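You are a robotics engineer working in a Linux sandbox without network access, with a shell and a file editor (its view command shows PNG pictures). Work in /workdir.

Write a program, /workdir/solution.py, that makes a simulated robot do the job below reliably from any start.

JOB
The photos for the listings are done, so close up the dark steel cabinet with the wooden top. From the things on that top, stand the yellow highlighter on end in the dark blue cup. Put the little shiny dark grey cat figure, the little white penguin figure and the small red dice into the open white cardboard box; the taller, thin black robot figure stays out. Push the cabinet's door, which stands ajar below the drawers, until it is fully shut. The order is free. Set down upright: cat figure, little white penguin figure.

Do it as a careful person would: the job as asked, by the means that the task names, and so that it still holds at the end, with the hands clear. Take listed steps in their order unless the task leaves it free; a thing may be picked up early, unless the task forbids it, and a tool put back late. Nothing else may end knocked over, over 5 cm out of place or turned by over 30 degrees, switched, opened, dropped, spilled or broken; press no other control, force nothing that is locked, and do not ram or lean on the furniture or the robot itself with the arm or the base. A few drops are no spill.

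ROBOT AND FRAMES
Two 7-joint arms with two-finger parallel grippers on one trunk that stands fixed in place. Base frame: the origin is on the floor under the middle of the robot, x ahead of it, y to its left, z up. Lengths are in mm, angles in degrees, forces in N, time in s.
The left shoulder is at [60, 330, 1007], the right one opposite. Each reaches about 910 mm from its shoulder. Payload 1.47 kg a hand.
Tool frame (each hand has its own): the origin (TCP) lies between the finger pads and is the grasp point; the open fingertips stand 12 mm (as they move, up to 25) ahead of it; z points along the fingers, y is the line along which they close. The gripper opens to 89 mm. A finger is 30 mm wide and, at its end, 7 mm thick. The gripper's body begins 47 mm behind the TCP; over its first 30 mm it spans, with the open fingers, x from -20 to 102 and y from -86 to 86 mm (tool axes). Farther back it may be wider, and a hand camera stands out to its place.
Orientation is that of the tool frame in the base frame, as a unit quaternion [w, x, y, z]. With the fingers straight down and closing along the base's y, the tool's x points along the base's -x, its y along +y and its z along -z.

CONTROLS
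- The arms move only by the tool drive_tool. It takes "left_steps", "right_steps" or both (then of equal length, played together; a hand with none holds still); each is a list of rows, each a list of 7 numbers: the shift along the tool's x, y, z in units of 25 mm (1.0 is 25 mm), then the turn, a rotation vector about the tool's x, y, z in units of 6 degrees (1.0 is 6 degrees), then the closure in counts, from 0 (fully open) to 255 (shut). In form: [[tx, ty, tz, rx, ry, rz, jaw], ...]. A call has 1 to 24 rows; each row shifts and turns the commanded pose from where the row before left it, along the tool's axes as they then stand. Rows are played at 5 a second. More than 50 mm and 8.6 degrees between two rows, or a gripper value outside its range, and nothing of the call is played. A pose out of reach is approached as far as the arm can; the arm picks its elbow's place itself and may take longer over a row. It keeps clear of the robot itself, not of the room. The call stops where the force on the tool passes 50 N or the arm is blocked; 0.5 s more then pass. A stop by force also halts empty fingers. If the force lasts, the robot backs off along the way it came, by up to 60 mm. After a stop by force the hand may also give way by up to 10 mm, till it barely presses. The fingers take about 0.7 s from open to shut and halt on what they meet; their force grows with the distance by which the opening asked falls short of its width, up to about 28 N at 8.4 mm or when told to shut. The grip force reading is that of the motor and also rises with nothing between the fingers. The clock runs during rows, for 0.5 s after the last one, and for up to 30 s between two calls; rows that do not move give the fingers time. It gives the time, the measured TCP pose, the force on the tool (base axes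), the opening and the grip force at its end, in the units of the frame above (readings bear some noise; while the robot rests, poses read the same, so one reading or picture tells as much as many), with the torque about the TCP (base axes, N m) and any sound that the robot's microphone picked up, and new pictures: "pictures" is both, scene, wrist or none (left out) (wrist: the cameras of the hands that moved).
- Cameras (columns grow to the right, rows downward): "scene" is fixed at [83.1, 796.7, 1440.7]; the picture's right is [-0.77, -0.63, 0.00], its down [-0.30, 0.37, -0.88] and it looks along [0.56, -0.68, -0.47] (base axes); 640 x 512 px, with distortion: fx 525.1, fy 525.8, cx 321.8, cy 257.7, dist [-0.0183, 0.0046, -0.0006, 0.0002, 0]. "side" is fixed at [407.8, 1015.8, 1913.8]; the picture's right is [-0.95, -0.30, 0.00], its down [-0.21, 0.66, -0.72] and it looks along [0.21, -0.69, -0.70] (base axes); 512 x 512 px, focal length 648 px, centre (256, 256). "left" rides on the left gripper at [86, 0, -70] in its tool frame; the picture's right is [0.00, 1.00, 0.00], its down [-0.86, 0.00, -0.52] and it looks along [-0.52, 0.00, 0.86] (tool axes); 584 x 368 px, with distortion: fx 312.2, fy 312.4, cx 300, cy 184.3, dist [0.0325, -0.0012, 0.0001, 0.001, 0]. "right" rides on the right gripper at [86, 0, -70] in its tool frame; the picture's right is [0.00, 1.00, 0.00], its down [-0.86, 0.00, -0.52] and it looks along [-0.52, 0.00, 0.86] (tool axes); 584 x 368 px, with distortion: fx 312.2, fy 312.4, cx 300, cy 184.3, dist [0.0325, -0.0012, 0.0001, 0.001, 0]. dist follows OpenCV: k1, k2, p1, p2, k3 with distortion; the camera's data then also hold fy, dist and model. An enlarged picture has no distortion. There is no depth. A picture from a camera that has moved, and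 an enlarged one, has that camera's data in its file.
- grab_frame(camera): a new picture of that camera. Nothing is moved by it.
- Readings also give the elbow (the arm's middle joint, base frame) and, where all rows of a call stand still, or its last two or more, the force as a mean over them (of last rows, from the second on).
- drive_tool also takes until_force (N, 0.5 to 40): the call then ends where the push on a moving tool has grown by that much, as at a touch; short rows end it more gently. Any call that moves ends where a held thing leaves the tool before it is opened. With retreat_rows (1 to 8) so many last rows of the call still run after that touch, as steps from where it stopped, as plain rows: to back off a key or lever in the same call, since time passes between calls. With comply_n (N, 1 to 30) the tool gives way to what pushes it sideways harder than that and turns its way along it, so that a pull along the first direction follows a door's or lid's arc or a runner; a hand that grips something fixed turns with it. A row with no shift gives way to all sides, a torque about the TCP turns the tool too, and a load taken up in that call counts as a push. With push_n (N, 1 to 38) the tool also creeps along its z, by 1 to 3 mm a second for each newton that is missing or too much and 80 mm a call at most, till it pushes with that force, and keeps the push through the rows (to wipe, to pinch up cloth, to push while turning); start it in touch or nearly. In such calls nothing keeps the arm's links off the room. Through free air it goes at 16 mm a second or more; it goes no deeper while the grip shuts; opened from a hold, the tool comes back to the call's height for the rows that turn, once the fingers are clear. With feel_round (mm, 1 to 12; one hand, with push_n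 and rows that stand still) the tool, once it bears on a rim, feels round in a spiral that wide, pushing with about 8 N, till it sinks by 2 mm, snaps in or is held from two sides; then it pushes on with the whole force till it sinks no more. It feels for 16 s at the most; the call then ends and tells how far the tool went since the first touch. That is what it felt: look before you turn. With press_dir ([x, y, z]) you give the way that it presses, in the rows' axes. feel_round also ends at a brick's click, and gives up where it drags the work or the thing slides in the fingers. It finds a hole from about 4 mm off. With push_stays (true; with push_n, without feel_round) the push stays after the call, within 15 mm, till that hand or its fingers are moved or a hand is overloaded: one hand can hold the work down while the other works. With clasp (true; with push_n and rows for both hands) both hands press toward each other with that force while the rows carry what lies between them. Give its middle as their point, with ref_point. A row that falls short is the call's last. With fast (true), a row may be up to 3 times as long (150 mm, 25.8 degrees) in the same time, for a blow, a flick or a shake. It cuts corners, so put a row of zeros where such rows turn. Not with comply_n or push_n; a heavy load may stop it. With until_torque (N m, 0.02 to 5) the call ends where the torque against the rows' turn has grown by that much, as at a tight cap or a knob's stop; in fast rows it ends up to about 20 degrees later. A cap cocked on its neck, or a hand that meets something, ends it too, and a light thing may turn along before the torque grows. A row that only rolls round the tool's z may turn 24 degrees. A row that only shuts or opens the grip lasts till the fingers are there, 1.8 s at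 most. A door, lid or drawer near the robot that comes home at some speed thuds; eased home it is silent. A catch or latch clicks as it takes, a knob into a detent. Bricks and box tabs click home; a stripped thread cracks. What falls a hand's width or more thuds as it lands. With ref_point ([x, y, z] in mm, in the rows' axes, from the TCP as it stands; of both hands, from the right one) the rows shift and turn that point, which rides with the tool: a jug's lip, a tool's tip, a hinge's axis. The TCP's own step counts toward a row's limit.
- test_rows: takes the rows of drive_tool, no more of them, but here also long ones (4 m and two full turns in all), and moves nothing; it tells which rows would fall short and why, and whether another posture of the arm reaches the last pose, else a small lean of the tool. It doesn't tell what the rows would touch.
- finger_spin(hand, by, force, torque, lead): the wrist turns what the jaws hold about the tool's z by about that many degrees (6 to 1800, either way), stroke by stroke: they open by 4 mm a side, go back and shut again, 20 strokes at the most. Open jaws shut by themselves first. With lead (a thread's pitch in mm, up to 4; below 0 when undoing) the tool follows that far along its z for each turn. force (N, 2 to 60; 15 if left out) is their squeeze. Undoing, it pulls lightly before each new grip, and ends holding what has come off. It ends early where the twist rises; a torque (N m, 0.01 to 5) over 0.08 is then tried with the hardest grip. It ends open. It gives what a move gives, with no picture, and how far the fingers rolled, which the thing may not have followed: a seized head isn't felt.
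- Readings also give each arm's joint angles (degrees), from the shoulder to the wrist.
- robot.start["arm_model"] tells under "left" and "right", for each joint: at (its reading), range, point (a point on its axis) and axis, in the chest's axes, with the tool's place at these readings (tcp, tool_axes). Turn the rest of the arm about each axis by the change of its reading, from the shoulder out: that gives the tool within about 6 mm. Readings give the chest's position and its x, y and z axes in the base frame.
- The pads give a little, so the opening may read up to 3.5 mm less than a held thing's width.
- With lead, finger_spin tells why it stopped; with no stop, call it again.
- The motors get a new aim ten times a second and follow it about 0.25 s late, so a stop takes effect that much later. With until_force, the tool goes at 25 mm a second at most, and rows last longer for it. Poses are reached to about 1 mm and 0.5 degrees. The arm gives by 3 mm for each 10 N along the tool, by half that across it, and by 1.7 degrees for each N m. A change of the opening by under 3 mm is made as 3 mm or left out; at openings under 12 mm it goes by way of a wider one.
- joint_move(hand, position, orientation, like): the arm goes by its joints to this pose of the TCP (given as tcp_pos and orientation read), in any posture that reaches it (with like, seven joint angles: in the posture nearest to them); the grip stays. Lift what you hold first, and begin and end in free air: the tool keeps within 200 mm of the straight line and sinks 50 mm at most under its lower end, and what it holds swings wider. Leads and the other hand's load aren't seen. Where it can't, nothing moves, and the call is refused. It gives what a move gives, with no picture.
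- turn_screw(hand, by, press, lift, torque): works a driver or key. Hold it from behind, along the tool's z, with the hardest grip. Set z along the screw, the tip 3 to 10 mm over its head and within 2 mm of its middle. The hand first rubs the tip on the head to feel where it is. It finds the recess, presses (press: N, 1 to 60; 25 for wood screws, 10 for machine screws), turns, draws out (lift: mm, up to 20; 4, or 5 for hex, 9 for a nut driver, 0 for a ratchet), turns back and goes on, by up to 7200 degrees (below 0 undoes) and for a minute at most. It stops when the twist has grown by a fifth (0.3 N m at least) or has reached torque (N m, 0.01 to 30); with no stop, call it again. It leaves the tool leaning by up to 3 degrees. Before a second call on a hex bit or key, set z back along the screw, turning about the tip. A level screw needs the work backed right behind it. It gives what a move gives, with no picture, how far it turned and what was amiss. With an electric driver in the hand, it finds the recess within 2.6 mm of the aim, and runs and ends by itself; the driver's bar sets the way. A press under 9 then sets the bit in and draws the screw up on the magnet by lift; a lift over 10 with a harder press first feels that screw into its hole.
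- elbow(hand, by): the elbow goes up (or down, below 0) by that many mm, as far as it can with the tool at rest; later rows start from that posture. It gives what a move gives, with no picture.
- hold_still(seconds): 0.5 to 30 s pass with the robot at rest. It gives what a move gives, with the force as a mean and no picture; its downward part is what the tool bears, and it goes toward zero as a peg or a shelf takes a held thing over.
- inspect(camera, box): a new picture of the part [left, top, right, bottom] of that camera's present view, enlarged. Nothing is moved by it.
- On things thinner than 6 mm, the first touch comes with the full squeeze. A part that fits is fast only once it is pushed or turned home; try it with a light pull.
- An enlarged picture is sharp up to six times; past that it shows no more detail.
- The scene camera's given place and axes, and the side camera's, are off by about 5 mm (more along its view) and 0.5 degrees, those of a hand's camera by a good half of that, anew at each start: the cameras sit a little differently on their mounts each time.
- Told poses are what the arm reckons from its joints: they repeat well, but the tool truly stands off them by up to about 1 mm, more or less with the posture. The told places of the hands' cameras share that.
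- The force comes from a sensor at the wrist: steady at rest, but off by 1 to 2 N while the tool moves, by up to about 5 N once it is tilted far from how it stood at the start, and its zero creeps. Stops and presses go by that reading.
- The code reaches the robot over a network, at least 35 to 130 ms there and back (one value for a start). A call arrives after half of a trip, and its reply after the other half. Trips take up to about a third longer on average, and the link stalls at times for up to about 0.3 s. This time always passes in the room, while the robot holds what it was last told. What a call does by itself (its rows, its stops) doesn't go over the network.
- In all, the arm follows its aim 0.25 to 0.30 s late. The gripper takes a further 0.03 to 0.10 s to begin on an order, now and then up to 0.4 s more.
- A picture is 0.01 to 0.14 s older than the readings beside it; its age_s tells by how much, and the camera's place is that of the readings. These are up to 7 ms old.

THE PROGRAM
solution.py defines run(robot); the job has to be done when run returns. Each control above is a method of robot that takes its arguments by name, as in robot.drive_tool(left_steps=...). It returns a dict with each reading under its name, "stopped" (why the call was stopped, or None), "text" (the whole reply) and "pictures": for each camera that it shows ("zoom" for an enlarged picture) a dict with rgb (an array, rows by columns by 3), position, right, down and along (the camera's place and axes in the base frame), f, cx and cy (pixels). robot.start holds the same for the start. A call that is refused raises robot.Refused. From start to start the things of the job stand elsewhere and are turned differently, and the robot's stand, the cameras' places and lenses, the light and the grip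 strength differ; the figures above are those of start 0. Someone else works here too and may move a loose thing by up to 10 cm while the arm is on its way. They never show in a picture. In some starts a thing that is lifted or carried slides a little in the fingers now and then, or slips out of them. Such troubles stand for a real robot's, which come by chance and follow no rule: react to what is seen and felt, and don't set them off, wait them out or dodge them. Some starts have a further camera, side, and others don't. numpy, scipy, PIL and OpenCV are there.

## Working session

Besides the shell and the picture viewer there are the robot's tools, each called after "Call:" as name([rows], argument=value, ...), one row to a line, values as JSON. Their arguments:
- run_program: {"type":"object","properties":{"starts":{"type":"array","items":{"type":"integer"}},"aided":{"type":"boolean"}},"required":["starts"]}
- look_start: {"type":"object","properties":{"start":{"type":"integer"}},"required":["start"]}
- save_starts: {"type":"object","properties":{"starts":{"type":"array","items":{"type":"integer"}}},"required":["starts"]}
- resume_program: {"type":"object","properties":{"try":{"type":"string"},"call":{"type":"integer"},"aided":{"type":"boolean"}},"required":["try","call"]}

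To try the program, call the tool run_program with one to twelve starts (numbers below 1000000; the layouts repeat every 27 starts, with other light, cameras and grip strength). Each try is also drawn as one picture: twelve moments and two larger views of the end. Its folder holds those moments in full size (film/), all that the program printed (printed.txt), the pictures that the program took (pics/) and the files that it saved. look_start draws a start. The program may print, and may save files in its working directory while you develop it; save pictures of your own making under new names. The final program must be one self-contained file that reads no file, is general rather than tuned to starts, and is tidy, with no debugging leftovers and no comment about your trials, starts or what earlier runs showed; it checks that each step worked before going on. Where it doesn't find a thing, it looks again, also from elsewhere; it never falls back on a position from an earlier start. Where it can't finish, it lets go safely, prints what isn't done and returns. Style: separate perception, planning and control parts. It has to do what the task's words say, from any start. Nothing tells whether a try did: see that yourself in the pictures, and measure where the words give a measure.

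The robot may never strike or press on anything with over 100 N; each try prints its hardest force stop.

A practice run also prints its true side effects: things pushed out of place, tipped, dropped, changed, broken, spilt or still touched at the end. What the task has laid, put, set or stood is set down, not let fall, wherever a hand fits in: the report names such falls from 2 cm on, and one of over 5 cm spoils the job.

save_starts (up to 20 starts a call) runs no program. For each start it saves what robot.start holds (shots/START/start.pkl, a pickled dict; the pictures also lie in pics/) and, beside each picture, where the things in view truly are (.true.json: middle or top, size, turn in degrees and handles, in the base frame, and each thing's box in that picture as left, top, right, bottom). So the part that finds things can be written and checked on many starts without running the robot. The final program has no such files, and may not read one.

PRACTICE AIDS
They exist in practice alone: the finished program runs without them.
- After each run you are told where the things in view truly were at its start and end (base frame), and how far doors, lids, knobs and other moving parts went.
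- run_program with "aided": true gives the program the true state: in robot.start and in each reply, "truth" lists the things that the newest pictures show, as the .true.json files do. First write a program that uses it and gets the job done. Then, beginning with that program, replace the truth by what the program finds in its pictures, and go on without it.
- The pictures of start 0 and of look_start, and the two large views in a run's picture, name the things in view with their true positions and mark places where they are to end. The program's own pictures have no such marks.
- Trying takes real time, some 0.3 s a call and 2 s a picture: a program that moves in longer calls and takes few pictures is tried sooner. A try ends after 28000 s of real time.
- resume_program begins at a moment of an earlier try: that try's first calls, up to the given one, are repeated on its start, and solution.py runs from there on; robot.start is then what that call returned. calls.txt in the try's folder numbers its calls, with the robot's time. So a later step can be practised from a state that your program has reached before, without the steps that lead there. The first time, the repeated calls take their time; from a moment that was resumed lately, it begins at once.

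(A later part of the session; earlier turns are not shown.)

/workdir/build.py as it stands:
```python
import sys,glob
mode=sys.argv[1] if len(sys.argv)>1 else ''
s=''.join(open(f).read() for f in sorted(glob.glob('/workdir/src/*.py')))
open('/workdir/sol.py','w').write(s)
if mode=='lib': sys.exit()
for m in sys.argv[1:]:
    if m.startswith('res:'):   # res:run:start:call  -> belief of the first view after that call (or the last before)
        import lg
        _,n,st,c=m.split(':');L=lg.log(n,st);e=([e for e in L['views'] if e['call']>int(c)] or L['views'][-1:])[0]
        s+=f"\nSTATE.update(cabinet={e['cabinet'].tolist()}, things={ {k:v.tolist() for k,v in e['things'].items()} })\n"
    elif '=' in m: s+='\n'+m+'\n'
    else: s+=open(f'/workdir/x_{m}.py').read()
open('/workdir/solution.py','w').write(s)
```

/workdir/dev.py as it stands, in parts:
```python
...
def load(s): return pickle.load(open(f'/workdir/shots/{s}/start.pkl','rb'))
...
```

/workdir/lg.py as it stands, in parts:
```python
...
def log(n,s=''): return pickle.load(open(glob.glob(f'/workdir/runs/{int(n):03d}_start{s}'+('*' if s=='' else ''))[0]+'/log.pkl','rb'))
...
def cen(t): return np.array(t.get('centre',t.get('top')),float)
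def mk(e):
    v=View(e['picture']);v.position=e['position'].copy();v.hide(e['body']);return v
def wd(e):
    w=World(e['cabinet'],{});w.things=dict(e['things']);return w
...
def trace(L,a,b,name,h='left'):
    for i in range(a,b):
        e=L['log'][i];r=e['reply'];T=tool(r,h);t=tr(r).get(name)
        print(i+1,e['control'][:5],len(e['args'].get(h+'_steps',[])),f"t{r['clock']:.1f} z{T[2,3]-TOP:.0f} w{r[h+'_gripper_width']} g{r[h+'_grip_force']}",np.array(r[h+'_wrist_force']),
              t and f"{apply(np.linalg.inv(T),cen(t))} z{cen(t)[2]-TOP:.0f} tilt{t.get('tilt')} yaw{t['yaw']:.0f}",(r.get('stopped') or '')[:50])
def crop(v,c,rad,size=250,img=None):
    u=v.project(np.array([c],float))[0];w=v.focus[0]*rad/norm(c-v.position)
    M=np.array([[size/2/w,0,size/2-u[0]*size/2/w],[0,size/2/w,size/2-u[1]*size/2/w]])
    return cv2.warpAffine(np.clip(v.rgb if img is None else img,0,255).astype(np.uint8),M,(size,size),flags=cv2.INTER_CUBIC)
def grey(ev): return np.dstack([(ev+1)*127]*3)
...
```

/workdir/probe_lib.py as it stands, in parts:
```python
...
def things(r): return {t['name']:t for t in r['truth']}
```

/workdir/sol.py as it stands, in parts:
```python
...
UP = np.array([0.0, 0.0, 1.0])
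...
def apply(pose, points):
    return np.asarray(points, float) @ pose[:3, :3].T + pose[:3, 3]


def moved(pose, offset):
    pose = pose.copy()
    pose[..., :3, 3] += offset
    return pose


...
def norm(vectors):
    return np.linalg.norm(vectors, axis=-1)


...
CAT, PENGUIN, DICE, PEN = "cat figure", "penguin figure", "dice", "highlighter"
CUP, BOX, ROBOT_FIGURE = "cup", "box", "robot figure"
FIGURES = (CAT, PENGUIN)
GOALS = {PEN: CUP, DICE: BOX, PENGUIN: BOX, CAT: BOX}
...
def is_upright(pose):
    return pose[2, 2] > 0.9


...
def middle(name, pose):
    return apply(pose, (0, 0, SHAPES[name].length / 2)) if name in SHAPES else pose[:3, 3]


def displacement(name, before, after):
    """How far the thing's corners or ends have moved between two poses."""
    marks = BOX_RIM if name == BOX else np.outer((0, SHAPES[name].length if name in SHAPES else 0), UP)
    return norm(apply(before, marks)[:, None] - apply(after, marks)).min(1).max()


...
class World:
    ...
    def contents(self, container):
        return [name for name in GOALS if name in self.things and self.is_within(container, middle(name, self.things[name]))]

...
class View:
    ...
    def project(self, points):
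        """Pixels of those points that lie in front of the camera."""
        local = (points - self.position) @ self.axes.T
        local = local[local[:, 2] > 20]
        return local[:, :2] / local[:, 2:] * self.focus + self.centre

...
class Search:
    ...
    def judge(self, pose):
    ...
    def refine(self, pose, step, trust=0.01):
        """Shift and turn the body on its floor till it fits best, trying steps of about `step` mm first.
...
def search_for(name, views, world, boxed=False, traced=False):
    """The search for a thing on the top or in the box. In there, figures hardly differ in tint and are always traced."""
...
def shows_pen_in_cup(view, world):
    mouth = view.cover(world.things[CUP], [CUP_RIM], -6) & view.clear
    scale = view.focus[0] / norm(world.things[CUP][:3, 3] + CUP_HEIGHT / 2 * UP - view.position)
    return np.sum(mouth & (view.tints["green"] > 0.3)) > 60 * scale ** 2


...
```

Call:
run_program(starts=[81,82,88,94,95,98], aided=true)

```text
start 81: the program ran to its end; ended at 321 s after 243 calls; force stops 0; side effects: mini penguin tipped; mini penguin was dropped, not set down; little penguin figure was let fall 11 cm into its place; picture: runs/020_start81/film.png
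truly, at the start (base frame, mm): highlighter middle [578.0, 32.0, 937.0], turned 84.0 degrees; little cat figure middle [640.0, -75.0, 955.0], turned -118.0 degrees; open white box top [917.0, 339.0, 933.0], turned -143.0 degrees; little penguin figure middle [746.0, -67.0, 950.0], turned 51.0 degrees; dice middle [694.0, 354.0, 939.0], turned 93.0 degrees; second cabinet door middle [434.0, -121.0, 382.0], turned to 25.0 degrees (shut 0.0, open 110.0); light tent button middle [497.0, -185.0, 1130.0], slid to -0.0 (shut 0.0, open 2.0)
truly, at the end (base frame, mm): highlighter middle [674.0, 450.0, 983.0], turned -13.0 degrees; little cat figure middle [640.0, -75.0, 955.0], turned -118.0 degrees; open white box top [917.0, 339.0, 933.0], turned -143.0 degrees; little penguin figure middle [747.0, 156.0, 938.0], turned 3.0 degrees; dice middle [916.0, 352.0, 942.0], turned 14.0 degrees; second cabinet door middle [434.0, -121.0, 382.0], turned to 25.0 degrees (shut 0.0, open 110.0); open box middle [917.0, 339.0, 960.0], turned -143.0 degrees; light tent plug middle [1018.0, 150.0, 1060.0], turned -90.0 degrees; little robot figure middle [850.0, 500.0, 968.0], turned 180.0 degrees; brush cup middle [673.0, 447.0, 985.0], turned 20.0 degrees; light tent cord middle [931.0, 50.0, 946.0]; third cabinet shallow drawer middle [713.0, 493.0, 813.0], slid to 0.0 (shut 0.0, open 320.0); third cabinet tool drawer middle [711.0, 493.0, 729.0], slid to 0.0 (shut 0.0, open 320.0)
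truly, parts that move: second cabinet door turns from 0 (shut) to 110 (open) degrees: 25 at the start, 25 to 25 on the way, 25 at the end; light tent button slides from 0 (shut) to 2 (open) mm: -0 at the start, -0 to -0 on the way, -0 at the end; turntable plate turns from 0 (shut) to 360 (open) degrees: -0 at the start, -0 to -0 on the way, -0 at the end; third cabinet shallow drawer slides from 0 (shut) to 320 (open) mm: 0 at the start, 0 to 0 on the way, 0 at the end; second cabinet shallow drawer slides from 0 (shut) to 320 (open) mm: 0 at the start, 0 to 0 on the way, 0 at the end; second cabinet tool drawer slides from 0 (shut) to 320 (open) mm: 0 at the start, 0 to 0 on the way, 0 at the end; second cabinet lowest drawer slides from 0 (shut) to 320 (open) mm: 0 at the start, 0 to 0 on the way, 0 at the end; third cabinet tool drawer slides from 0 (shut) to 320 (open) mm: 0 at the start, 0 to 0 on the way, 0 at the end
Looking again, since the highlighter is not in the hand
Traceback (most recent call last):
  File "solution.py", line 2104, in run
    _run(robot)
    ~~~~^^^^^^^
  File "solution.py", line 2021, in run
    job.work()
    ~~~~~~~~^^
  File "solution.py", line 2007, in work
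    self.stow(name, thorough)
    ~~~~~~~~~^^^^^^^^^^^^^^^^
  File "solution.py", line 1947, in stow
    if self.world.is_stowed(name) or not self.advance(name, thorough):
                                         ~~~~~~~~~~~~^^^^^^^^^^^^^^^^
  File "solution.py", line 1931, in advance
    self.examine(name)
    ~~~~~~~~~~~~^^^^^^
  File "solution.py", line 2067, in outer
    try: r = inner(self, *a, **k)
             ~~~~~^^^^^^^^^^^^^^^
  File "solution.py", line 1792, in examine
    views, spot = [], middle(name, self.world.things[name])
                                   ~~~~~~~~~~~~~~~~~^^^^^^
KeyError: 'penguin figure'

start 82: the program ran to its end; ended at 577 s after 387 calls; force stops 0; side effects: mini figure tipped; mini figure was dropped, not set down; little cat figure was let fall 10 cm into its place; picture: runs/020_start82/film.png
truly, at the start (base frame, mm): highlighter middle [686.0, -37.0, 937.0], turned -141.0 degrees; pen cup top [595.0, 149.0, 934.0], turned -107.0 degrees; little cat figure middle [598.0, 12.0, 955.0], turned -135.0 degrees; open white box top [944.0, 197.0, 933.0], turned -180.0 degrees; little penguin figure middle [727.0, -168.0, 950.0], turned -8.0 degrees; dice middle [717.0, 155.0, 939.0], turned -79.0 degrees; second cabinet door middle [434.0, -221.0, 382.0], turned to 25.0 degrees (shut 0.0, open 110.0); light tent button middle [497.0, -285.0, 1130.0], slid to -0.0 (shut 0.0, open 2.0); brush cup middle [595.0, 149.0, 985.0], turned -107.0 degrees
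truly, at the end (base frame, mm): highlighter middle [589.0, 135.0, 984.0], turned 84.0 degrees; little cat figure middle [637.0, 144.0, 939.0], turned -179.0 degrees; open white box top [944.0, 197.0, 933.0], turned -180.0 degrees; little penguin figure middle [908.0, 223.0, 953.0], turned 37.0 degrees; dice middle [921.0, 177.0, 942.0], turned -16.0 degrees; second cabinet door middle [569.0, -247.0, 382.0], turned to -0.0 degrees (shut 0.0, open 110.0); light tent button middle [497.0, -285.0, 1130.0], slid to -0.0 (shut 0.0, open 2.0)
truly, parts that move: second cabinet door turns from 0 (shut) to 110 (open) degrees: 25 at the start, -0 to 25 on the way, -0 at the end; light tent button slides from 0 (shut) to 2 (open) mm: -0 at the start, -0 to -0 on the way, -0 at the end; turntable button slides from 0 (shut) to 2 (open) mm: -0 at the start, -0 to -0 on the way, -0 at the end; turntable plate turns from 0 (shut) to 360 (open) degrees: -0 at the start, -0 to -0 on the way, -0 at the end; third cabinet shallow drawer slides from 0 (shut) to 320 (open) mm: 0 at the start, 0 to 0 on the way, 0 at the end; second cabinet shallow drawer slides from 0 (shut) to 320 (open) mm: 0 at the start, 0 to 0 on the way, 0 at the end; second cabinet tool drawer slides from 0 (shut) to 320 (open) mm: 0 at the start, 0 to 0 on the way, 0 at the end; second cabinet lowest drawer slides from 0 (shut) to 320 (open) mm: 0 at the start, 0 to 0 on the way, 0 at the end
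Looking again, since the highlighter slipped out
Looking again, since the cat figure slipped out
Not done: the cat figure is not in the box as asked

start 88: the program ran to its end; ended at 554 s after 372 calls; force stops 0; side effects: none; picture: runs/020_start88/film.png
truly, at the start (base frame, mm): highlighter middle [647.0, -155.0, 937.0], turned 1.0 degrees; pen cup top [665.0, 218.0, 934.0], turned -76.0 degrees; little cat figure middle [702.0, -5.0, 955.0], turned -137.0 degrees; open white box top [902.0, 187.0, 933.0], turned 115.0 degrees; little penguin figure middle [769.0, -167.0, 950.0], turned -99.0 degrees; dice middle [766.0, 174.0, 939.0], turned -56.0 degrees; second cabinet door middle [434.0, -221.0, 382.0], turned to 25.0 degrees (shut 0.0, open 110.0); light tent button middle [497.0, -285.0, 1130.0], slid to -0.0 (shut 0.0, open 2.0); turntable button middle [560.0, -465.0, 988.0], slid to -0.0 (shut 0.0, open 2.0)
truly, at the end (base frame, mm): highlighter middle [673.0, 230.0, 982.0], turned -133.0 degrees; pen cup top [665.0, 218.0, 934.0], turned -76.0 degrees; little cat figure middle [893.0, 170.0, 958.0], turned -99.0 degrees; open white box top [902.0, 187.0, 933.0], turned 115.0 degrees; little penguin figure middle [870.0, 216.0, 953.0], turned 56.0 degrees; dice middle [915.0, 210.0, 942.0], turned -85.0 degrees; second cabinet door middle [569.0, -247.0, 382.0], turned to -0.0 degrees (shut 0.0, open 110.0); light tent button middle [497.0, -285.0, 1130.0], slid to -0.0 (shut 0.0, open 2.0)
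truly, parts that move: second cabinet door turns from 0 (shut) to 110 (open) degrees: 25 at the start, -0 to 25 on the way, -0 at the end; light tent button slides from 0 (shut) to 2 (open) mm: -0 at the start, -0 to -0 on the way, -0 at the end; turntable button slides from 0 (shut) to 2 (open) mm: -0 at the start, -0 to -0 on the way, -0 at the end; turntable plate turns from 0 (shut) to 360 (open) degrees: -0 at the start, -0 to -0 on the way, -0 at the end; third cabinet shallow drawer slides from 0 (shut) to 320 (open) mm: 0 at the start, 0 to 0 on the way, 0 at the end; second cabinet shallow drawer slides from 0 (shut) to 320 (open) mm: 0 at the start, 0 to 0 on the way, 0 at the end; second cabinet tool drawer slides from 0 (shut) to 320 (open) mm: 0 at the start, 0 to 0 on the way, 0 at the end; second cabinet lowest drawer slides from 0 (shut) to 320 (open) mm: 0 at the start, 0 to 0 on the way, 0 at the end
Looking again, since the penguin figure is not in the hand
All done.

start 94: the program ran to its end; ended at 796 s after 574 calls; force stops 0; side effects: none; picture: runs/020_start94/film.png
truly, at the start (base frame, mm): highlighter middle [726.0, -14.0, 937.0], turned 139.0 degrees; pen cup top [700.0, 242.0, 934.0], turned 137.0 degrees; little cat figure middle [760.0, -272.0, 955.0], turned -160.0 degrees; open white box top [921.0, 92.0, 933.0], turned -4.0 degrees; little penguin figure middle [706.0, -95.0, 950.0], turned 149.0 degrees; dice middle [704.0, 138.0, 939.0], turned -121.0 degrees; second cabinet door middle [434.0, -321.0, 382.0], turned to 25.0 degrees (shut 0.0, open 110.0); light tent button middle [497.0, -385.0, 1130.0], slid to -0.0 (shut 0.0, open 2.0); brush cup middle [700.0, 242.0, 985.0], turned 137.0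 degrees
truly, at the end (base frame, mm): highlighter middle [702.0, 238.0, 983.0], turned -1.0 degrees; pen cup top [700.0, 242.0, 934.0], turned 137.0 degrees; little cat figure middle [923.0, 113.0, 958.0], turned -39.0 degrees; open white box top [921.0, 92.0, 933.0], turned -4.0 degrees; little penguin figure middle [879.0, 120.0, 953.0], turned 152.0 degrees; dice middle [893.0, 80.0, 942.0], turned 165.0 degrees; second cabinet door middle [569.0, -347.0, 382.0], turned to -0.0 degrees (shut 0.0, open 110.0); light tent button middle [497.0, -385.0, 1130.0], slid to -0.0 (shut 0.0, open 2.0)
truly, parts that move: second cabinet door turns from 0 (shut) to 110 (open) degrees: 25 at the start, -0 to 25 on the way, -0 at the end; light tent button slides from 0 (shut) to 2 (open) mm: -0 at the start, -0 to -0 on the way, -0 at the end; turntable button slides from 0 (shut) to 2 (open) mm: -0 at the start, -0 to -0 on the way, -0 at the end; turntable plate turns from 0 (shut) to 360 (open) degrees: -0 at the start, -0 to -0 on the way, -0 at the end; third cabinet shallow drawer slides from 0 (shut) to 320 (open) mm: 0 at the start, 0 to 0 on the way, 0 at the end; second cabinet shallow drawer slides from 0 (shut) to 320 (open) mm: 0 at the start, 0 to 0 on the way, 0 at the end; third cabinet tool drawer slides from 0 (shut) to 320 (open) mm: 0 at the start, 0 to 0 on the way, 0 at the end; third cabinet lowest drawer slides from 0 (shut) to 320 (open) mm: 0 at the start, 0 to 0 on the way, 0 at the end
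Looking again, since the highlighter slipped out
Looking again, since the cat figure slipped out
All done.

start 95: the program ran to its end; ended at 1185 s after 850 calls; force stops 0; side effects: none; picture: runs/020_start95/film.png
truly, at the start (base frame, mm): highlighter middle [653.0, 23.0, 937.0], turned 173.0 degrees; pen cup top [711.0, 342.0, 934.0], turned -98.0 degrees; little cat figure middle [856.0, -79.0, 955.0], turned -156.0 degrees; open white box top [908.0, 258.0, 933.0], turned 140.0 degrees; little penguin figure middle [720.0, 122.0, 950.0], turned -115.0 degrees; dice middle [861.0, 34.0, 939.0], turned 87.0 degrees; second cabinet door middle [484.0, -171.0, 382.0], turned to 25.0 degrees (shut 0.0, open 110.0); light tent button middle [547.0, -235.0, 1130.0], slid to -0.0 (shut 0.0, open 2.0); turntable button middle [610.0, -415.0, 988.0], slid to -0.0 (shut 0.0, open 2.0)
truly, at the end (base frame, mm): highlighter middle [724.0, 335.0, 983.0], turned -20.0 degrees; pen cup top [711.0, 342.0, 934.0], turned -98.0 degrees; little cat figure middle [905.0, 237.0, 958.0], turned 178.0 degrees; open white box top [908.0, 258.0, 933.0], turned 140.0 degrees; little penguin figure middle [867.0, 273.0, 953.0], turned 20.0 degrees; dice middle [912.0, 280.0, 942.0], turned 87.0 degrees; second cabinet door middle [619.0, -197.0, 382.0], turned to -0.0 degrees (shut 0.0, open 110.0)
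truly, parts that move: second cabinet door turns from 0 (shut) to 110 (open) degrees: 25 at the start, -0 to 25 on the way, -0 at the end; light tent button slides from 0 (shut) to 2 (open) mm: -0 at the start, -0 to -0 on the way, -0 at the end; turntable button slides from 0 (shut) to 2 (open) mm: -0 at the start, -0 to -0 on the way, -0 at the end; turntable plate turns from 0 (shut) to 360 (open) degrees: -0 at the start, -0 to -0 on the way, -0 at the end; third cabinet shallow drawer slides from 0 (shut) to 320 (open) mm: 0 at the start, 0 to 0 on the way, 0 at the end; second cabinet shallow drawer slides from 0 (shut) to 320 (open) mm: 0 at the start, 0 to 0 on the way, 0 at the end; second cabinet tool drawer slides from 0 (shut) to 320 (open) mm: 0 at the start, 0 to 0 on the way, 0 at the end; second cabinet lowest drawer slides from 0 (shut) to 320 (open) mm: 0 at the start, 0 to 0 on the way, 0 at the end
Looking again, since the highlighter slipped out
Looking again, since the penguin figure slipped out
Looking again, since the penguin figure is not where it was
Looking again, since the penguin figure is not where it was
Looking again, since the penguin figure is not where it was
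Looking again, since the penguin figure is not where it was
Looking again, since the penguin figure is not where it was
Looking again, since the penguin figure is not in the hand
All done.

start 98: the program ran to its end; ended at 655 s after 455 calls; force stops 0; side effects: none; picture: runs/020_start98/film.png
truly, at the start (base frame, mm): highlighter middle [771.0, 41.0, 937.0], turned -99.0 degrees; pen cup top [654.0, 305.0, 934.0], turned 110.0 degrees; little cat figure middle [694.0, 104.0, 955.0], turned -173.0 degrees; open white box top [922.0, 257.0, 933.0], turned 68.0 degrees; little penguin figure middle [690.0, -96.0, 950.0], turned 23.0 degrees; dice middle [759.0, 236.0, 939.0], turned -52.0 degrees; second cabinet door middle [484.0, -171.0, 382.0], turned to 25.0 degrees (shut 0.0, open 110.0); light tent button middle [547.0, -235.0, 1130.0], slid to -0.0 (shut 0.0, open 2.0); brush cup middle [654.0, 305.0, 985.0], turned 110.0 degrees
truly, at the end (base frame, mm): highlighter middle [651.0, 309.0, 983.0], turned 148.0 degrees; little cat figure middle [908.0, 249.0, 958.0], turned 166.0 degrees; open white box top [922.0, 257.0, 933.0], turned 68.0 degrees; little penguin figure middle [884.0, 219.0, 953.0], turned 76.0 degrees; dice middle [953.0, 295.0, 942.0], turned -103.0 degrees; second cabinet door middle [619.0, -197.0, 382.0], turned to -0.0 degrees (shut 0.0, open 110.0)
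truly, parts that move: second cabinet door turns from 0 (shut) to 110 (open) degrees: 25 at the start, -0 to 25 on the way, -0 at the end; light tent button slides from 0 (shut) to 2 (open) mm: -0 at the start, -0 to -0 on the way, -0 at the end; third cabinet shallow drawer slides from 0 (shut) to 320 (open) mm: 0 at the start, 0 to 0 on the way, 0 at the end; second cabinet shallow drawer slides from 0 (shut) to 320 (open) mm: 0 at the start, 0 to 0 on the way, 0 at the end; second cabinet tool drawer slides from 0 (shut) to 320 (open) mm: 0 at the start, 0 to 0 on the way, 0 at the end; second cabinet lowest drawer slides from 0 (shut) to 320 (open) mm: 0 at the start, 0 to 0 on the way, 0 at the end; third cabinet tool drawer slides from 0 (shut) to 320 (open) mm: 0 at the start, 0 to 0 on the way, 0 at the end; third cabinet lowest drawer slides from 0 (shut) to 320 (open) mm: 0 at the start, 0 to 0 on the way, 0 at the end
Looking again, since the highlighter slipped out
Looking again, since the penguin figure slipped out
Looking again, since the penguin figure is not in the hand
All done.
```

```bash
cd /workdir && for s in 81 82 88 94 95 98; do echo == $s; awk '/LET GO of (peng|cat)/{p=1} p' runs/020_start$s/notes.txt | grep -v door | sed 's/ rob\[[^]]*\]//;s/ missing \[\]//' | cut -c1-130 | head -40; done
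```

```text
== 81
316 LET GO of penguin figure [ 872.1  187.2 1088. ]
318 HEARD thud
321 #237 set_down X the box is a little off
== 82
284 LET GO of cat figure [ 754.4   40.5 1077. ]
285 HEARD thud
301    touch False dz-0.3 w0.0
304 #205 set_down X the cat figure slipped out
325 #226 look_into_box  box[1,0] dic[-5,4] pen[1,-1] missing ['cat figure']
365 #253 look_into_box  box[1,0] dic[-5,4] pen[2,-1] missing ['cat figure']
365 #217 survey  cat:MISSING pen[2,-1] dic[-5,4] hig[5,14] cup[0,0] box[1,0]
389 #270 look_into_box  box[1,0] dic[-5,4] pen[2,-1] missing ['cat figure']
429 #297 look_into_box  box[1,0] dic[-4,4] pen[3,-1] missing ['cat figure']
429 #261 survey  cat:MISSING pen[3,-1] dic[-4,4] hig[5,14] cup[0,0] box[1,0]
454 #314 look_into_box  box[1,0] dic[-5,4] pen[2,-1] missing ['cat figure']
494 #341 look_into_box  box[1,0] dic[-5,4] pen[3,0] missing ['cat figure']
494 #305 survey  cat:MISSING pen[3,0] dic[-5,4] hig[5,14] cup[0,0] box[1,0]
== 88
164 LET GO of penguin figure [ 746.  -151.2 1053.6]
166 #103 pick X the penguin figure is not in the hand
176 #118 survey  cat[1,3] pen/L[4,-2] dic[-5,0] hig[-8,-12] cup[0,0] box[0,0]
184 #126 examine  pen/L[1,0]
202 #133 pick peng l cost -0.3 w25.5 h26 rest True
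220    touch False dz2.3 w25.5
223 #147 set_down  pen/L[-1,-5] tilt 93
246 #158 examine  pen/L[1,1]
272 #176 pick peng l cost 14.3 w23.7 h23 rest True
287    touch False dz1.5 w23.7
291 #196 set_down  pen/L[-1,1] tilt 93
299 #203 examine  pen/L[0,2]
320 #211 pick peng l cost 9.9 w16.1 h46 rest True
337    touch True dz3.6 w16.1
341 #227 set_down  pen[-1,-2] tilt 0
354 #238 examine  pen[-1,0]
373 #250 pick peng l cost 1.9 w15.6 h53 rest False
394    touch False dz1.6 w15.6
398 #265 set_down  pen[2,1] tilt 0
407 #278 look_into_box  box[1,0] dic[-5,0] pen[2,0]
422 #287 examine  cat[2,2]
444 #299 pick cat  l cost 2.1 w16.9 h60 rest False
460    touch False dz1.6 w16.9
464 #316 set_down  cat[0,2] tilt 0
473 #327 look_into_box  box[0,0] dic[-6,0] pen[2,0] cat[1,1]
== 94
405 LET GO of cat figure [ 748.2 -137.4 1048.1]
418    touch False dz-1.4 w0.0
420 #298 set_down X the cat figure slipped out
450 #323 look_into_box  box[1,0] dic[-2,2] pen[1,2] missing ['highlighter']
467 #330 look_into_cup  cup[1,1] hig:MISSING
499 #363 look_into_box  box[0,0] dic[-2,3] pen[1,1] missing ['highlighter']
517 #371 look_into_cup  cup[0,1] hig:MISSING
517 #306 survey  cat/L[3,2] pen[1,1] dic[-2,3] hig:MISSING cup[0,1] box[0,0]
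528 #385 examine  cat/L[0,2]
544 #395 pick cat  l cost 11.1 w13.6 h49 rest True
557    touch False dz1.7 w13.6
560 #408 set_down  cat[0,0] tilt 0
584 #415 examine  cat[-1,1]
601 #434 pick cat  l cost 3.1 w15.2 h58 rest False
618    touch False dz0.7 w15.2
622 #448 set_down  cat[-2,-1] tilt 0
632 #459 look_into_box  box[1,0] dic[-2,3] pen[1,1] cat[-1,1] missing ['highlighter']
653 #479 look_into_box  box[0,0] dic[-2,3] pen[1,1] cat[0,1] missing ['highlighter']
670 #486 look_into_cup  cup[0,1] hig[-2,5]
691 #469 survey  cat[0,1] pen[1,1] dic[-2,3] hig[-2,5] cup[0,1] box[0,0]
== 95
274 LET GO of penguin figure [ 823.1  220.7 1083.8]
275 HEARD thud
290    touch False dz1.4 w0.0
293 #188 set_down X the penguin figure slipped out
300 #199 survey  cat[0,5] pen/L[0,2] dic[-3,0] hig[-13,6] cup[0,-1] box[0,0]
314 #207 examine  pen/L[0,1]
336 #218 pick X the penguin figure is not where it was
346 #234 survey  cat[1,5] pen/L[1,2] dic[-3,0] hig[-13,6] cup[0,-1] box[0,0]
360 #243 examine  pen/L[0,1]
380 #254 pick X the penguin figure is not where it was
389 #270 survey  cat[3,4] pen/L[1,2] dic[-3,0] hig[-13,6] cup[0,-1] box[0,0]
403 #279 examine  pen/L[0,0]
425 #290 pick X the penguin figure is not where it was
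434 #306 survey  cat[1,5] pen/L[1,2] dic[-3,0] hig[-13,6] cup[0,-1] box[0,0]
448 #315 examine  pen/L[0,1]
468 #326 pick X the penguin figure is not where it was
477 #342 survey  cat[1,5] pen/L[1,2] dic[-3,0] hig[-13,6] cup[0,-1] box[0,0]
490 #351 examine  pen/L[0,0]
517 #362 pick X the penguin figure is a little off
544 #379 examine  cat[2,2]
579 #400 pick cat  r cost 5.3 w15.2 h53 rest True
591    touch False dz0.0 w15.2
595 #426 set_down  cat[-1,2] tilt 0
618 #433 examine  cat[0,3]
634 #452 pick cat  l cost 0.8 w13.2 h55 rest False
654    touch False dz1.9 w13.2
658 #465 set_down  cat[1,3] tilt 0
668 #479 look_into_box  box[0,0] dic[-3,0] cat[2,2]
697 #489 survey  cat[2,2] pen/L[1,1] dic[-3,0] hig[-13,6] cup[0,-1] box[0,0]
717 #514 examine  pen/L[0,1]
743 #526 pick X the penguin figure is a little off
770 #543 examine  pen/L[1,0]
790 #563 pick X the penguin figure is not where it was
818 #579 survey  cat[2,2] pen/L[1,1] dic[-3,0] hig[-13,6] cup[0,-1] box[0,0]
837 #605 examine  pen/L[0,0]
858 STOP 635 stopped in row 3 (left hand): the held thing left the tool; the comman
858 #617 pick X the penguin figure is not in the hand
886 #635 survey  cat[2,2] pen/L[1,1] dic[-3,0] hig[-13,6] cup[0,-1] box[0,0]
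904 #661 examine  pen/L[0,0]
937 #673 pick peng r cost 18.0 w24.4 h29 rest True
== 98
237 LET GO of penguin figure [ 765.5   -2.5 1063. ]
238 HEARD thud
255    touch False dz-0.2 w0.0
258 #166 set_down X the penguin figure slipped out
266 #179 survey  cat[2,3] pen/L[0,1] dic[-45,-47] hig[2,-6] cup[-1,-2] box[1,0]
280 #187 examine  pen/L[0,1]
297 #198 pick peng l cost -4.3 w38.4 h32 rest True
313    touch False dz2.2 w38.1
316 #212 set_down  pen/L[1,1] tilt 93
327 #222 examine  pen/L[-1,0]
345 STOP 248 stopped in row 4 (left hand): the held thing left the tool; the comman
345 #232 pick X the penguin figure is not in the hand
356 #248 survey  cat[2,3] pen/L[-1,2] dic[-45,-47] hig[2,-6] cup[-1,-2] box[1,0]
370 #259 examine  pen/L[-1,1]
392 #269 pick peng l cost 12.1 w15.5 h46 rest True
408    touch True dz3.0 w15.5
412 #286 set_down  pen[-1,0] tilt 0
428 #296 examine  pen[1,-1]
448 #310 pick peng l cost 3.9 w16.1 h53 rest False
464    touch False dz2.4 w16.1
468 #327 set_down  pen[1,-1] tilt 0
480 #338 look_into_box  box[0,0] dic[0,1] pen[-1,1]
498 #350 examine  cat[1,2]
516 #365 pick cat  l cost 1.6 w13.6 h55 rest False
532    touch False dz1.5 w13.6
535 #379 set_down  cat[1,3] tilt 0
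550 #390 look_into_box  box[0,0] dic[0,1] pen[0,1] cat[2,0]
```

```bash
cd /workdir && python3 build.py lib; cat > t55.py <<'E'
from lg import *
L=log('020','94');row1=[]
for e in [e for e in L['views'] if e['tag']=='look_into_cup'][:8]:
    v=mk(e);w=wd(e);print(e['call'],shows_pen_in_cup(v,w),end='; ');row1.append(crop(v,w.things[CUP][:3,3]+90*UP,60,200))
L=log('020','95');row2=[];row3=[];print()
for e in L['views']:
    if e['tag']=='pick' and 218<e['call']<270:
        v=mk(e);w=wd(e);n=PENGUIN;s=search_for(n,[v],w);p=w.things[n];j=s.judge(p);f=s.refine(p,4,0.3)
        print(e['call'],f"shown{j.shown:.2f} m{j.match:.2f} -> sh{f.shown:.2f} m{f.match:.2f} d{displacement(n,p,f.pose):.1f} dist{norm(v.position-p[:3,3]):.0f}")
        row2.append(crop(v,middle(n,p),45,200));row3.append(crop(v,middle(n,p),45,200,grey(s.witnesses[0][1]['speck'])))
L=log('020','82');row4=[];c=np.array([637,144,939.])
for e in [e for e in L['views'] if e['tag']=='survey' and 217<e['call']<262]:
    v=mk(e);u=v.project(c[None])
    if len(u) and (u>0).all() and (u<v.size).all(): row4.append(crop(v,c,70,200))
pad=lambda r:np.hstack((r+[np.zeros((200,200,3),np.uint8)]*8)[:8])
cv2.imwrite('v.png',np.vstack([pad(r) for r in (row1,row2,row3,row4)])[...,::-1])
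E
OMP_NUM_THREADS=1 python3 t55.py; grep -B3 -A12 "LET GO of high" runs/020_start94/notes.txt | cut -c1-140
```

```text
95 False; 99 False; 106 False; 125 False; 129 False; 136 False; 166 False; 170 False; 
227 shown0.98 m1.00 -> sh0.99 m1.00 d1.7 dist196
229 shown0.99 m1.00 -> sh0.99 m1.00 d2.4 dist177
231 shown0.99 m1.00 -> sh0.99 m1.00 d5.1 dist164
233 shown1.00 m1.00 -> sh0.99 m1.00 d9.8 dist154
263 shown0.98 m1.00 -> sh0.99 m1.00 d2.8 dist198
265 shown0.99 m1.00 -> sh0.99 m1.00 d3.6 dist177
267 shown0.99 m1.00 -> sh0.99 m1.00 d1.8 dist164
269 shown0.99 m1.00 -> sh0.96 m1.00 d12.3 dist157
0 #0 find_furniture [565.1 -32.5] 0.0 door 24.0
22 #0 survey  cat[3,4] pen[3,1] dic[2,1] hig/L[4,2] rob[847,301] cup[0,1] box[3,2]
42 #19 pick high l cost 3.6 w22.4 h20 rest False
44 LET GO of highlighter [ 711.    54.8 1046.2]
72    touch False dz1.2 w0.0
76 #34 set_down X the highlighter slipped out
87 #51 survey  cat[3,3] pen[4,0] dic[1,1] hig/L[2,3] rob[847,301] cup[0,1] box[3,2]
107 #62 pick high l cost 3.6 w22.8 h20 rest False
131    touch False dz-1.4 w22.4
136 #76 set_down  hig/L[1,-7] tilt 90
155 #89 look_into_cup  cup[-1,0] hig:MISSING
174 #115 look_into_box  box[0,0] missing ['highlighter']
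191 #122 look_into_cup  cup[1,1] hig:MISSING
229 #155 look_into_box  box[0,0] missing ['highlighter']
247 #163 look_into_cup  cup[0,1] hig:MISSING
247 #106 survey  cat[2,3] pen[2,1] dic[2,1] hig:MISSING rob[850,301] cup[0,1] box[0,0]
```

View /workdir/v.png

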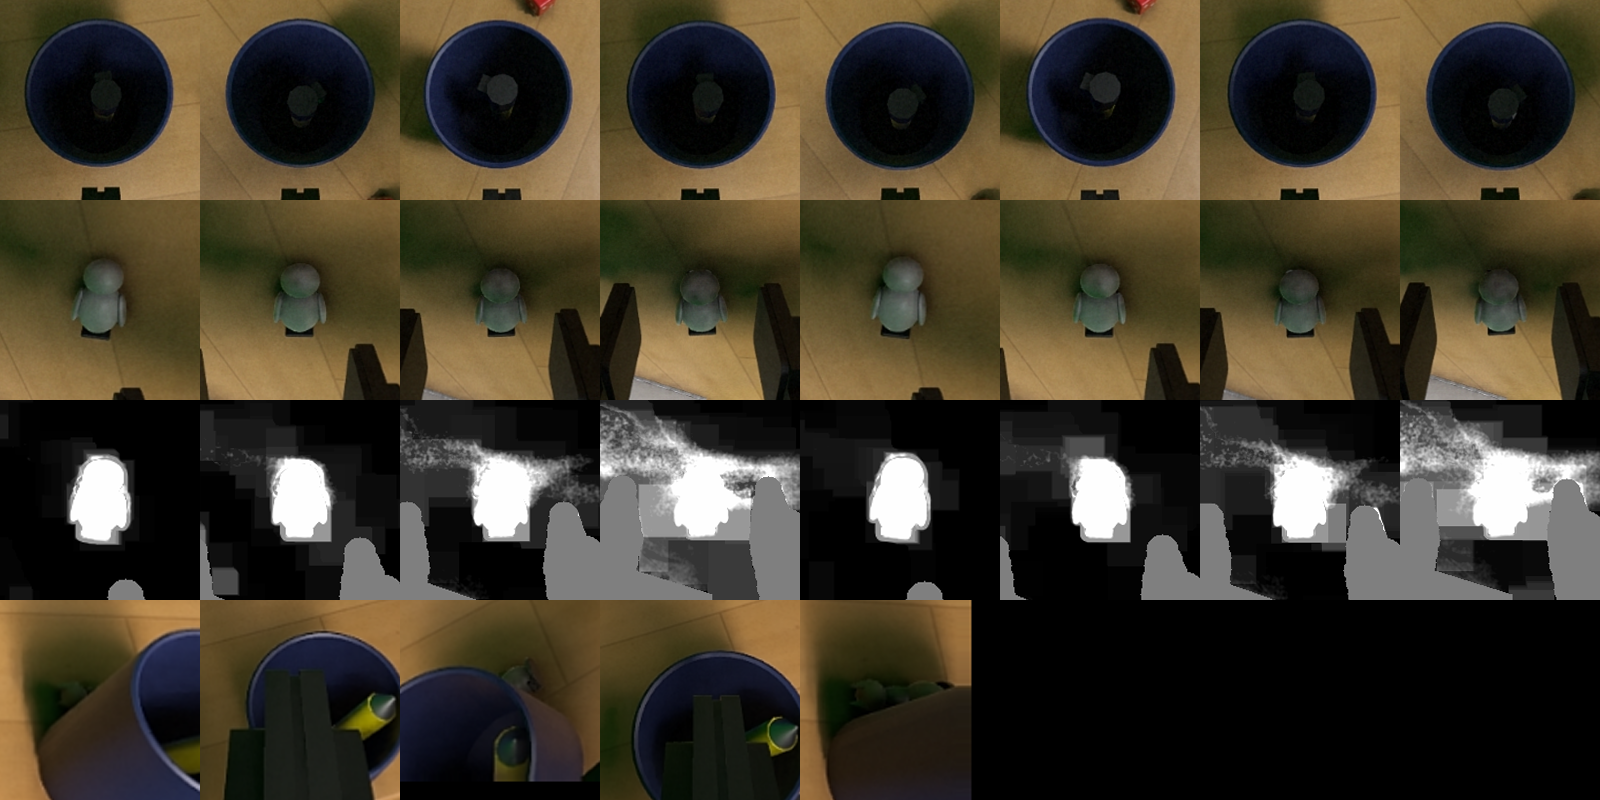

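```bash
cd /workdir && cat > t56.py <<'E'
from lg import *
for s,a,b in (('98',243,248),('98',280,286),('95',631,635)):
    print(s);trace(log('020',s),a,b,PENGUIN)
E
python3 t56.py | cut -c1-150; cat > t57.py <<'E'
from lg import *
import sys
R={};rg=np.random.default_rng(0)
for d in [d for n in ('017','018','020') for d in sorted(glob.glob(f'runs/{n}_*'))][int(sys.argv[1])::2]:
    if d.endswith('017_start69') or d.endswith('77'): continue
    L=pickle.load(open(d+'/log.pkl','rb'))
    for e in L['views']:
        if e['tag']!='pick': continue
        w=wd(e);n=min((n for n in GOALS if n in w.things),key=lambda n:norm((middle(n,w.things[n])-apply(e['tool'],(0,0,40)))[:2]));p=w.things[n]
        if n not in FIGURES or n not in e['truth'] or norm((cen(e['truth'][n])-middle(n,p))[:2])>8 or n in w.contents(BOX): continue
        v=mk(e)
        for tr_ in (0,1):
            s=search_for(n,[v],w,traced=tr_);U='U' if is_upright(p) else 'L'
            if s.judge(p).shown<0.25: continue
            f=s.refine(p,4,0.3);R.setdefault((tr_,'there',U),[]).append((f.match,f.filled,displacement(n,p,f.pose),norm((cen(e['truth'][n])-middle(n,f.pose))[:2])))
            for k in range(2):
                a=rg.uniform(0,6.3);q=moved(p,rg.uniform(12,50)*np.array([np.cos(a),np.sin(a),0]))
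                if s.judge(q).shown<0.25: continue
                f=s.refine(q,4,0.3)
                R.setdefault((tr_,'gone',''),[]).append((f.match,f.filled if f.shown>0.1 else -1,displacement(n,q,f.pose),displacement(n,p,f.pose)))
pickle.dump(R,open(f'r{sys.argv[1]}.pkl','wb'))
E
export OMP_NUM_THREADS=1; (python3 t57.py 0 & python3 t57.py 1; wait); python3 - <<'E'
import pickle,numpy as np
np.set_printoptions(precision=2,suppress=True,linewidth=170)
A,B=[pickle.load(open(f'/workdir/r{i}.pkl','rb')) for i in (0,1)]
for k in sorted({*A,*B}):
    v=np.array(A.get(k,[])+B.get(k,[]))
    if k[1]=='there': print(k,len(v),'match',np.sort(v[:,0])[:4],'filled',np.sort(v[:,1])[:4],'moved',np.sort(v[:,2])[-5:],'err rms',np.sqrt((v[:,3]**2).mean()).round(1))
    else:
        for t,fl in ((-0.2,-0.5),(-0.1,-0.5),(-0.1,0.4),(0,0.4)): print(k,len(v),t,fl,'fooled',np.sum((v[:,0]>t)&(v[:,1]>fl)&(v[:,2]<7)&(v[:,3]>12)))
E
```

```text
98
244 drive 3 t341.0 z39 w45.9 g0.2 [-0.3  0.2  0. ] [-8.5  1.1 36.3] z8 tilt93 yaw-89 
245 grab_ 0 t341.0 z39 w45.9 g0.2 [-0.3  0.2  0. ] [-8.5  1.1 36.3] z8 tilt93 yaw-89 
246 drive 3 t342.3 z30 w45.9 g0.0 [-0.5  0.  -0.1] [-10.4   0.5  27.6] z8 tilt93 yaw-89 
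247 drive 1 t343.7 z36 w0.0 g22.0 [-2.   0.5  5.8] [-12.7  -1.3  34.6] z8 tilt94 yaw-105 
248 drive 10 t344.7 z47 w0.0 g22.6 [-0.7 -0.1  0. ] [-13.3  -0.1  46.3] z8 tilt93 yaw-104 stopped in row 4 (left hand): the held thing left 
98
281 grab_ 0 t385.9 z53 w45.9 g0.1 [-0.4  0.2 -0.2] [-15.1   0.9  50. ] z8 tilt93 yaw-104 
282 drive 3 t387.2 z39 w45.9 g0.0 [-0.4 -0.1 -0.3] [-7.1 -0.5 38.5] z8 tilt93 yaw-104 
283 grab_ 0 t387.2 z39 w45.9 g0.0 [-0.4 -0.1 -0.3] [-7.1 -0.5 38.5] z8 tilt93 yaw-104 
284 drive 3 t388.6 z30 w45.9 g0.0 [-0.3 -0.3 -0.3] [-1.9  1.  31.2] z8 tilt93 yaw-104 
285 drive 1 t389.8 z30 w15.5 g28.3 [-0.3  0.   0. ] [-1.3  0.9 32.1] z8 tilt93 yaw-106 
286 drive 10 t392.4 z103 w15.5 g28.2 [-0.3 -0.3 -0.4] [-1.4  0.9 31.7] z81 tilt93 yaw-106 
95
632 grab_ 0 t854.3 z42 w46.8 g0.1 [ 0.   0.1 -0.4] [-8.5  2.5 38.9] z8 tilt93 yaw-17 
633 drive 3 t855.8 z32 w46.8 g0.1 [0.5 0.4 0.9] [-11.    0.9  29.9] z8 tilt93 yaw-17 
634 drive 1 t857.0 z34 w11.2 g22.0 [-0.6  0.6  2.8] [-12.5   2.8  31.6] z8 tilt94 yaw-7 
635 drive 10 t857.8 z46 w0.0 g16.7 [-0.1  0.5  0.2] [-10.2   3.3  44.6] z8 tilt93 yaw-7 stopped in row 3 (left hand): the held thing left 
(0, 'gone', '') 434 -0.2 -0.5 fooled 2
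(0, 'gone', '') 434 -0.1 -0.5 fooled 2
(0, 'gone', '') 434 -0.1 0.4 fooled 1
(0, 'gone', '') 434 0 0.4 fooled 1
(0, 'there', 'L') 66 match [0.98 0.99 0.99 0.99] filled [0.93 0.95 0.95 0.95] moved [ 9.78 11.24 12.12 12.33 12.7 ] err rms 4.7
(0, 'there', 'U') 176 match [0.33 0.41 0.52 0.6 ] filled [0.37 0.39 0.43 0.46] moved [2.19 2.45 2.6  2.79 3.56] err rms 1.9
(1, 'gone', '') 419 -0.2 -0.5 fooled 6
(1, 'gone', '') 419 -0.1 -0.5 fooled 4
(1, 'gone', '') 419 -0.1 0.4 fooled 3
(1, 'gone', '') 419 0 0.4 fooled 3
(1, 'there', 'L') 66 match [0.28 0.33 0.41 0.41] filled [0.92 0.94 0.95 0.95] moved [2.57 2.57 2.78 4.09 6.24] err rms 2.0
(1, 'there', 'U') 176 match [-0.08  0.    0.08  0.08] filled [0.37 0.39 0.43 0.46] moved [2.82 3.06 3.25 3.28 3.87] err rms 2.2
```

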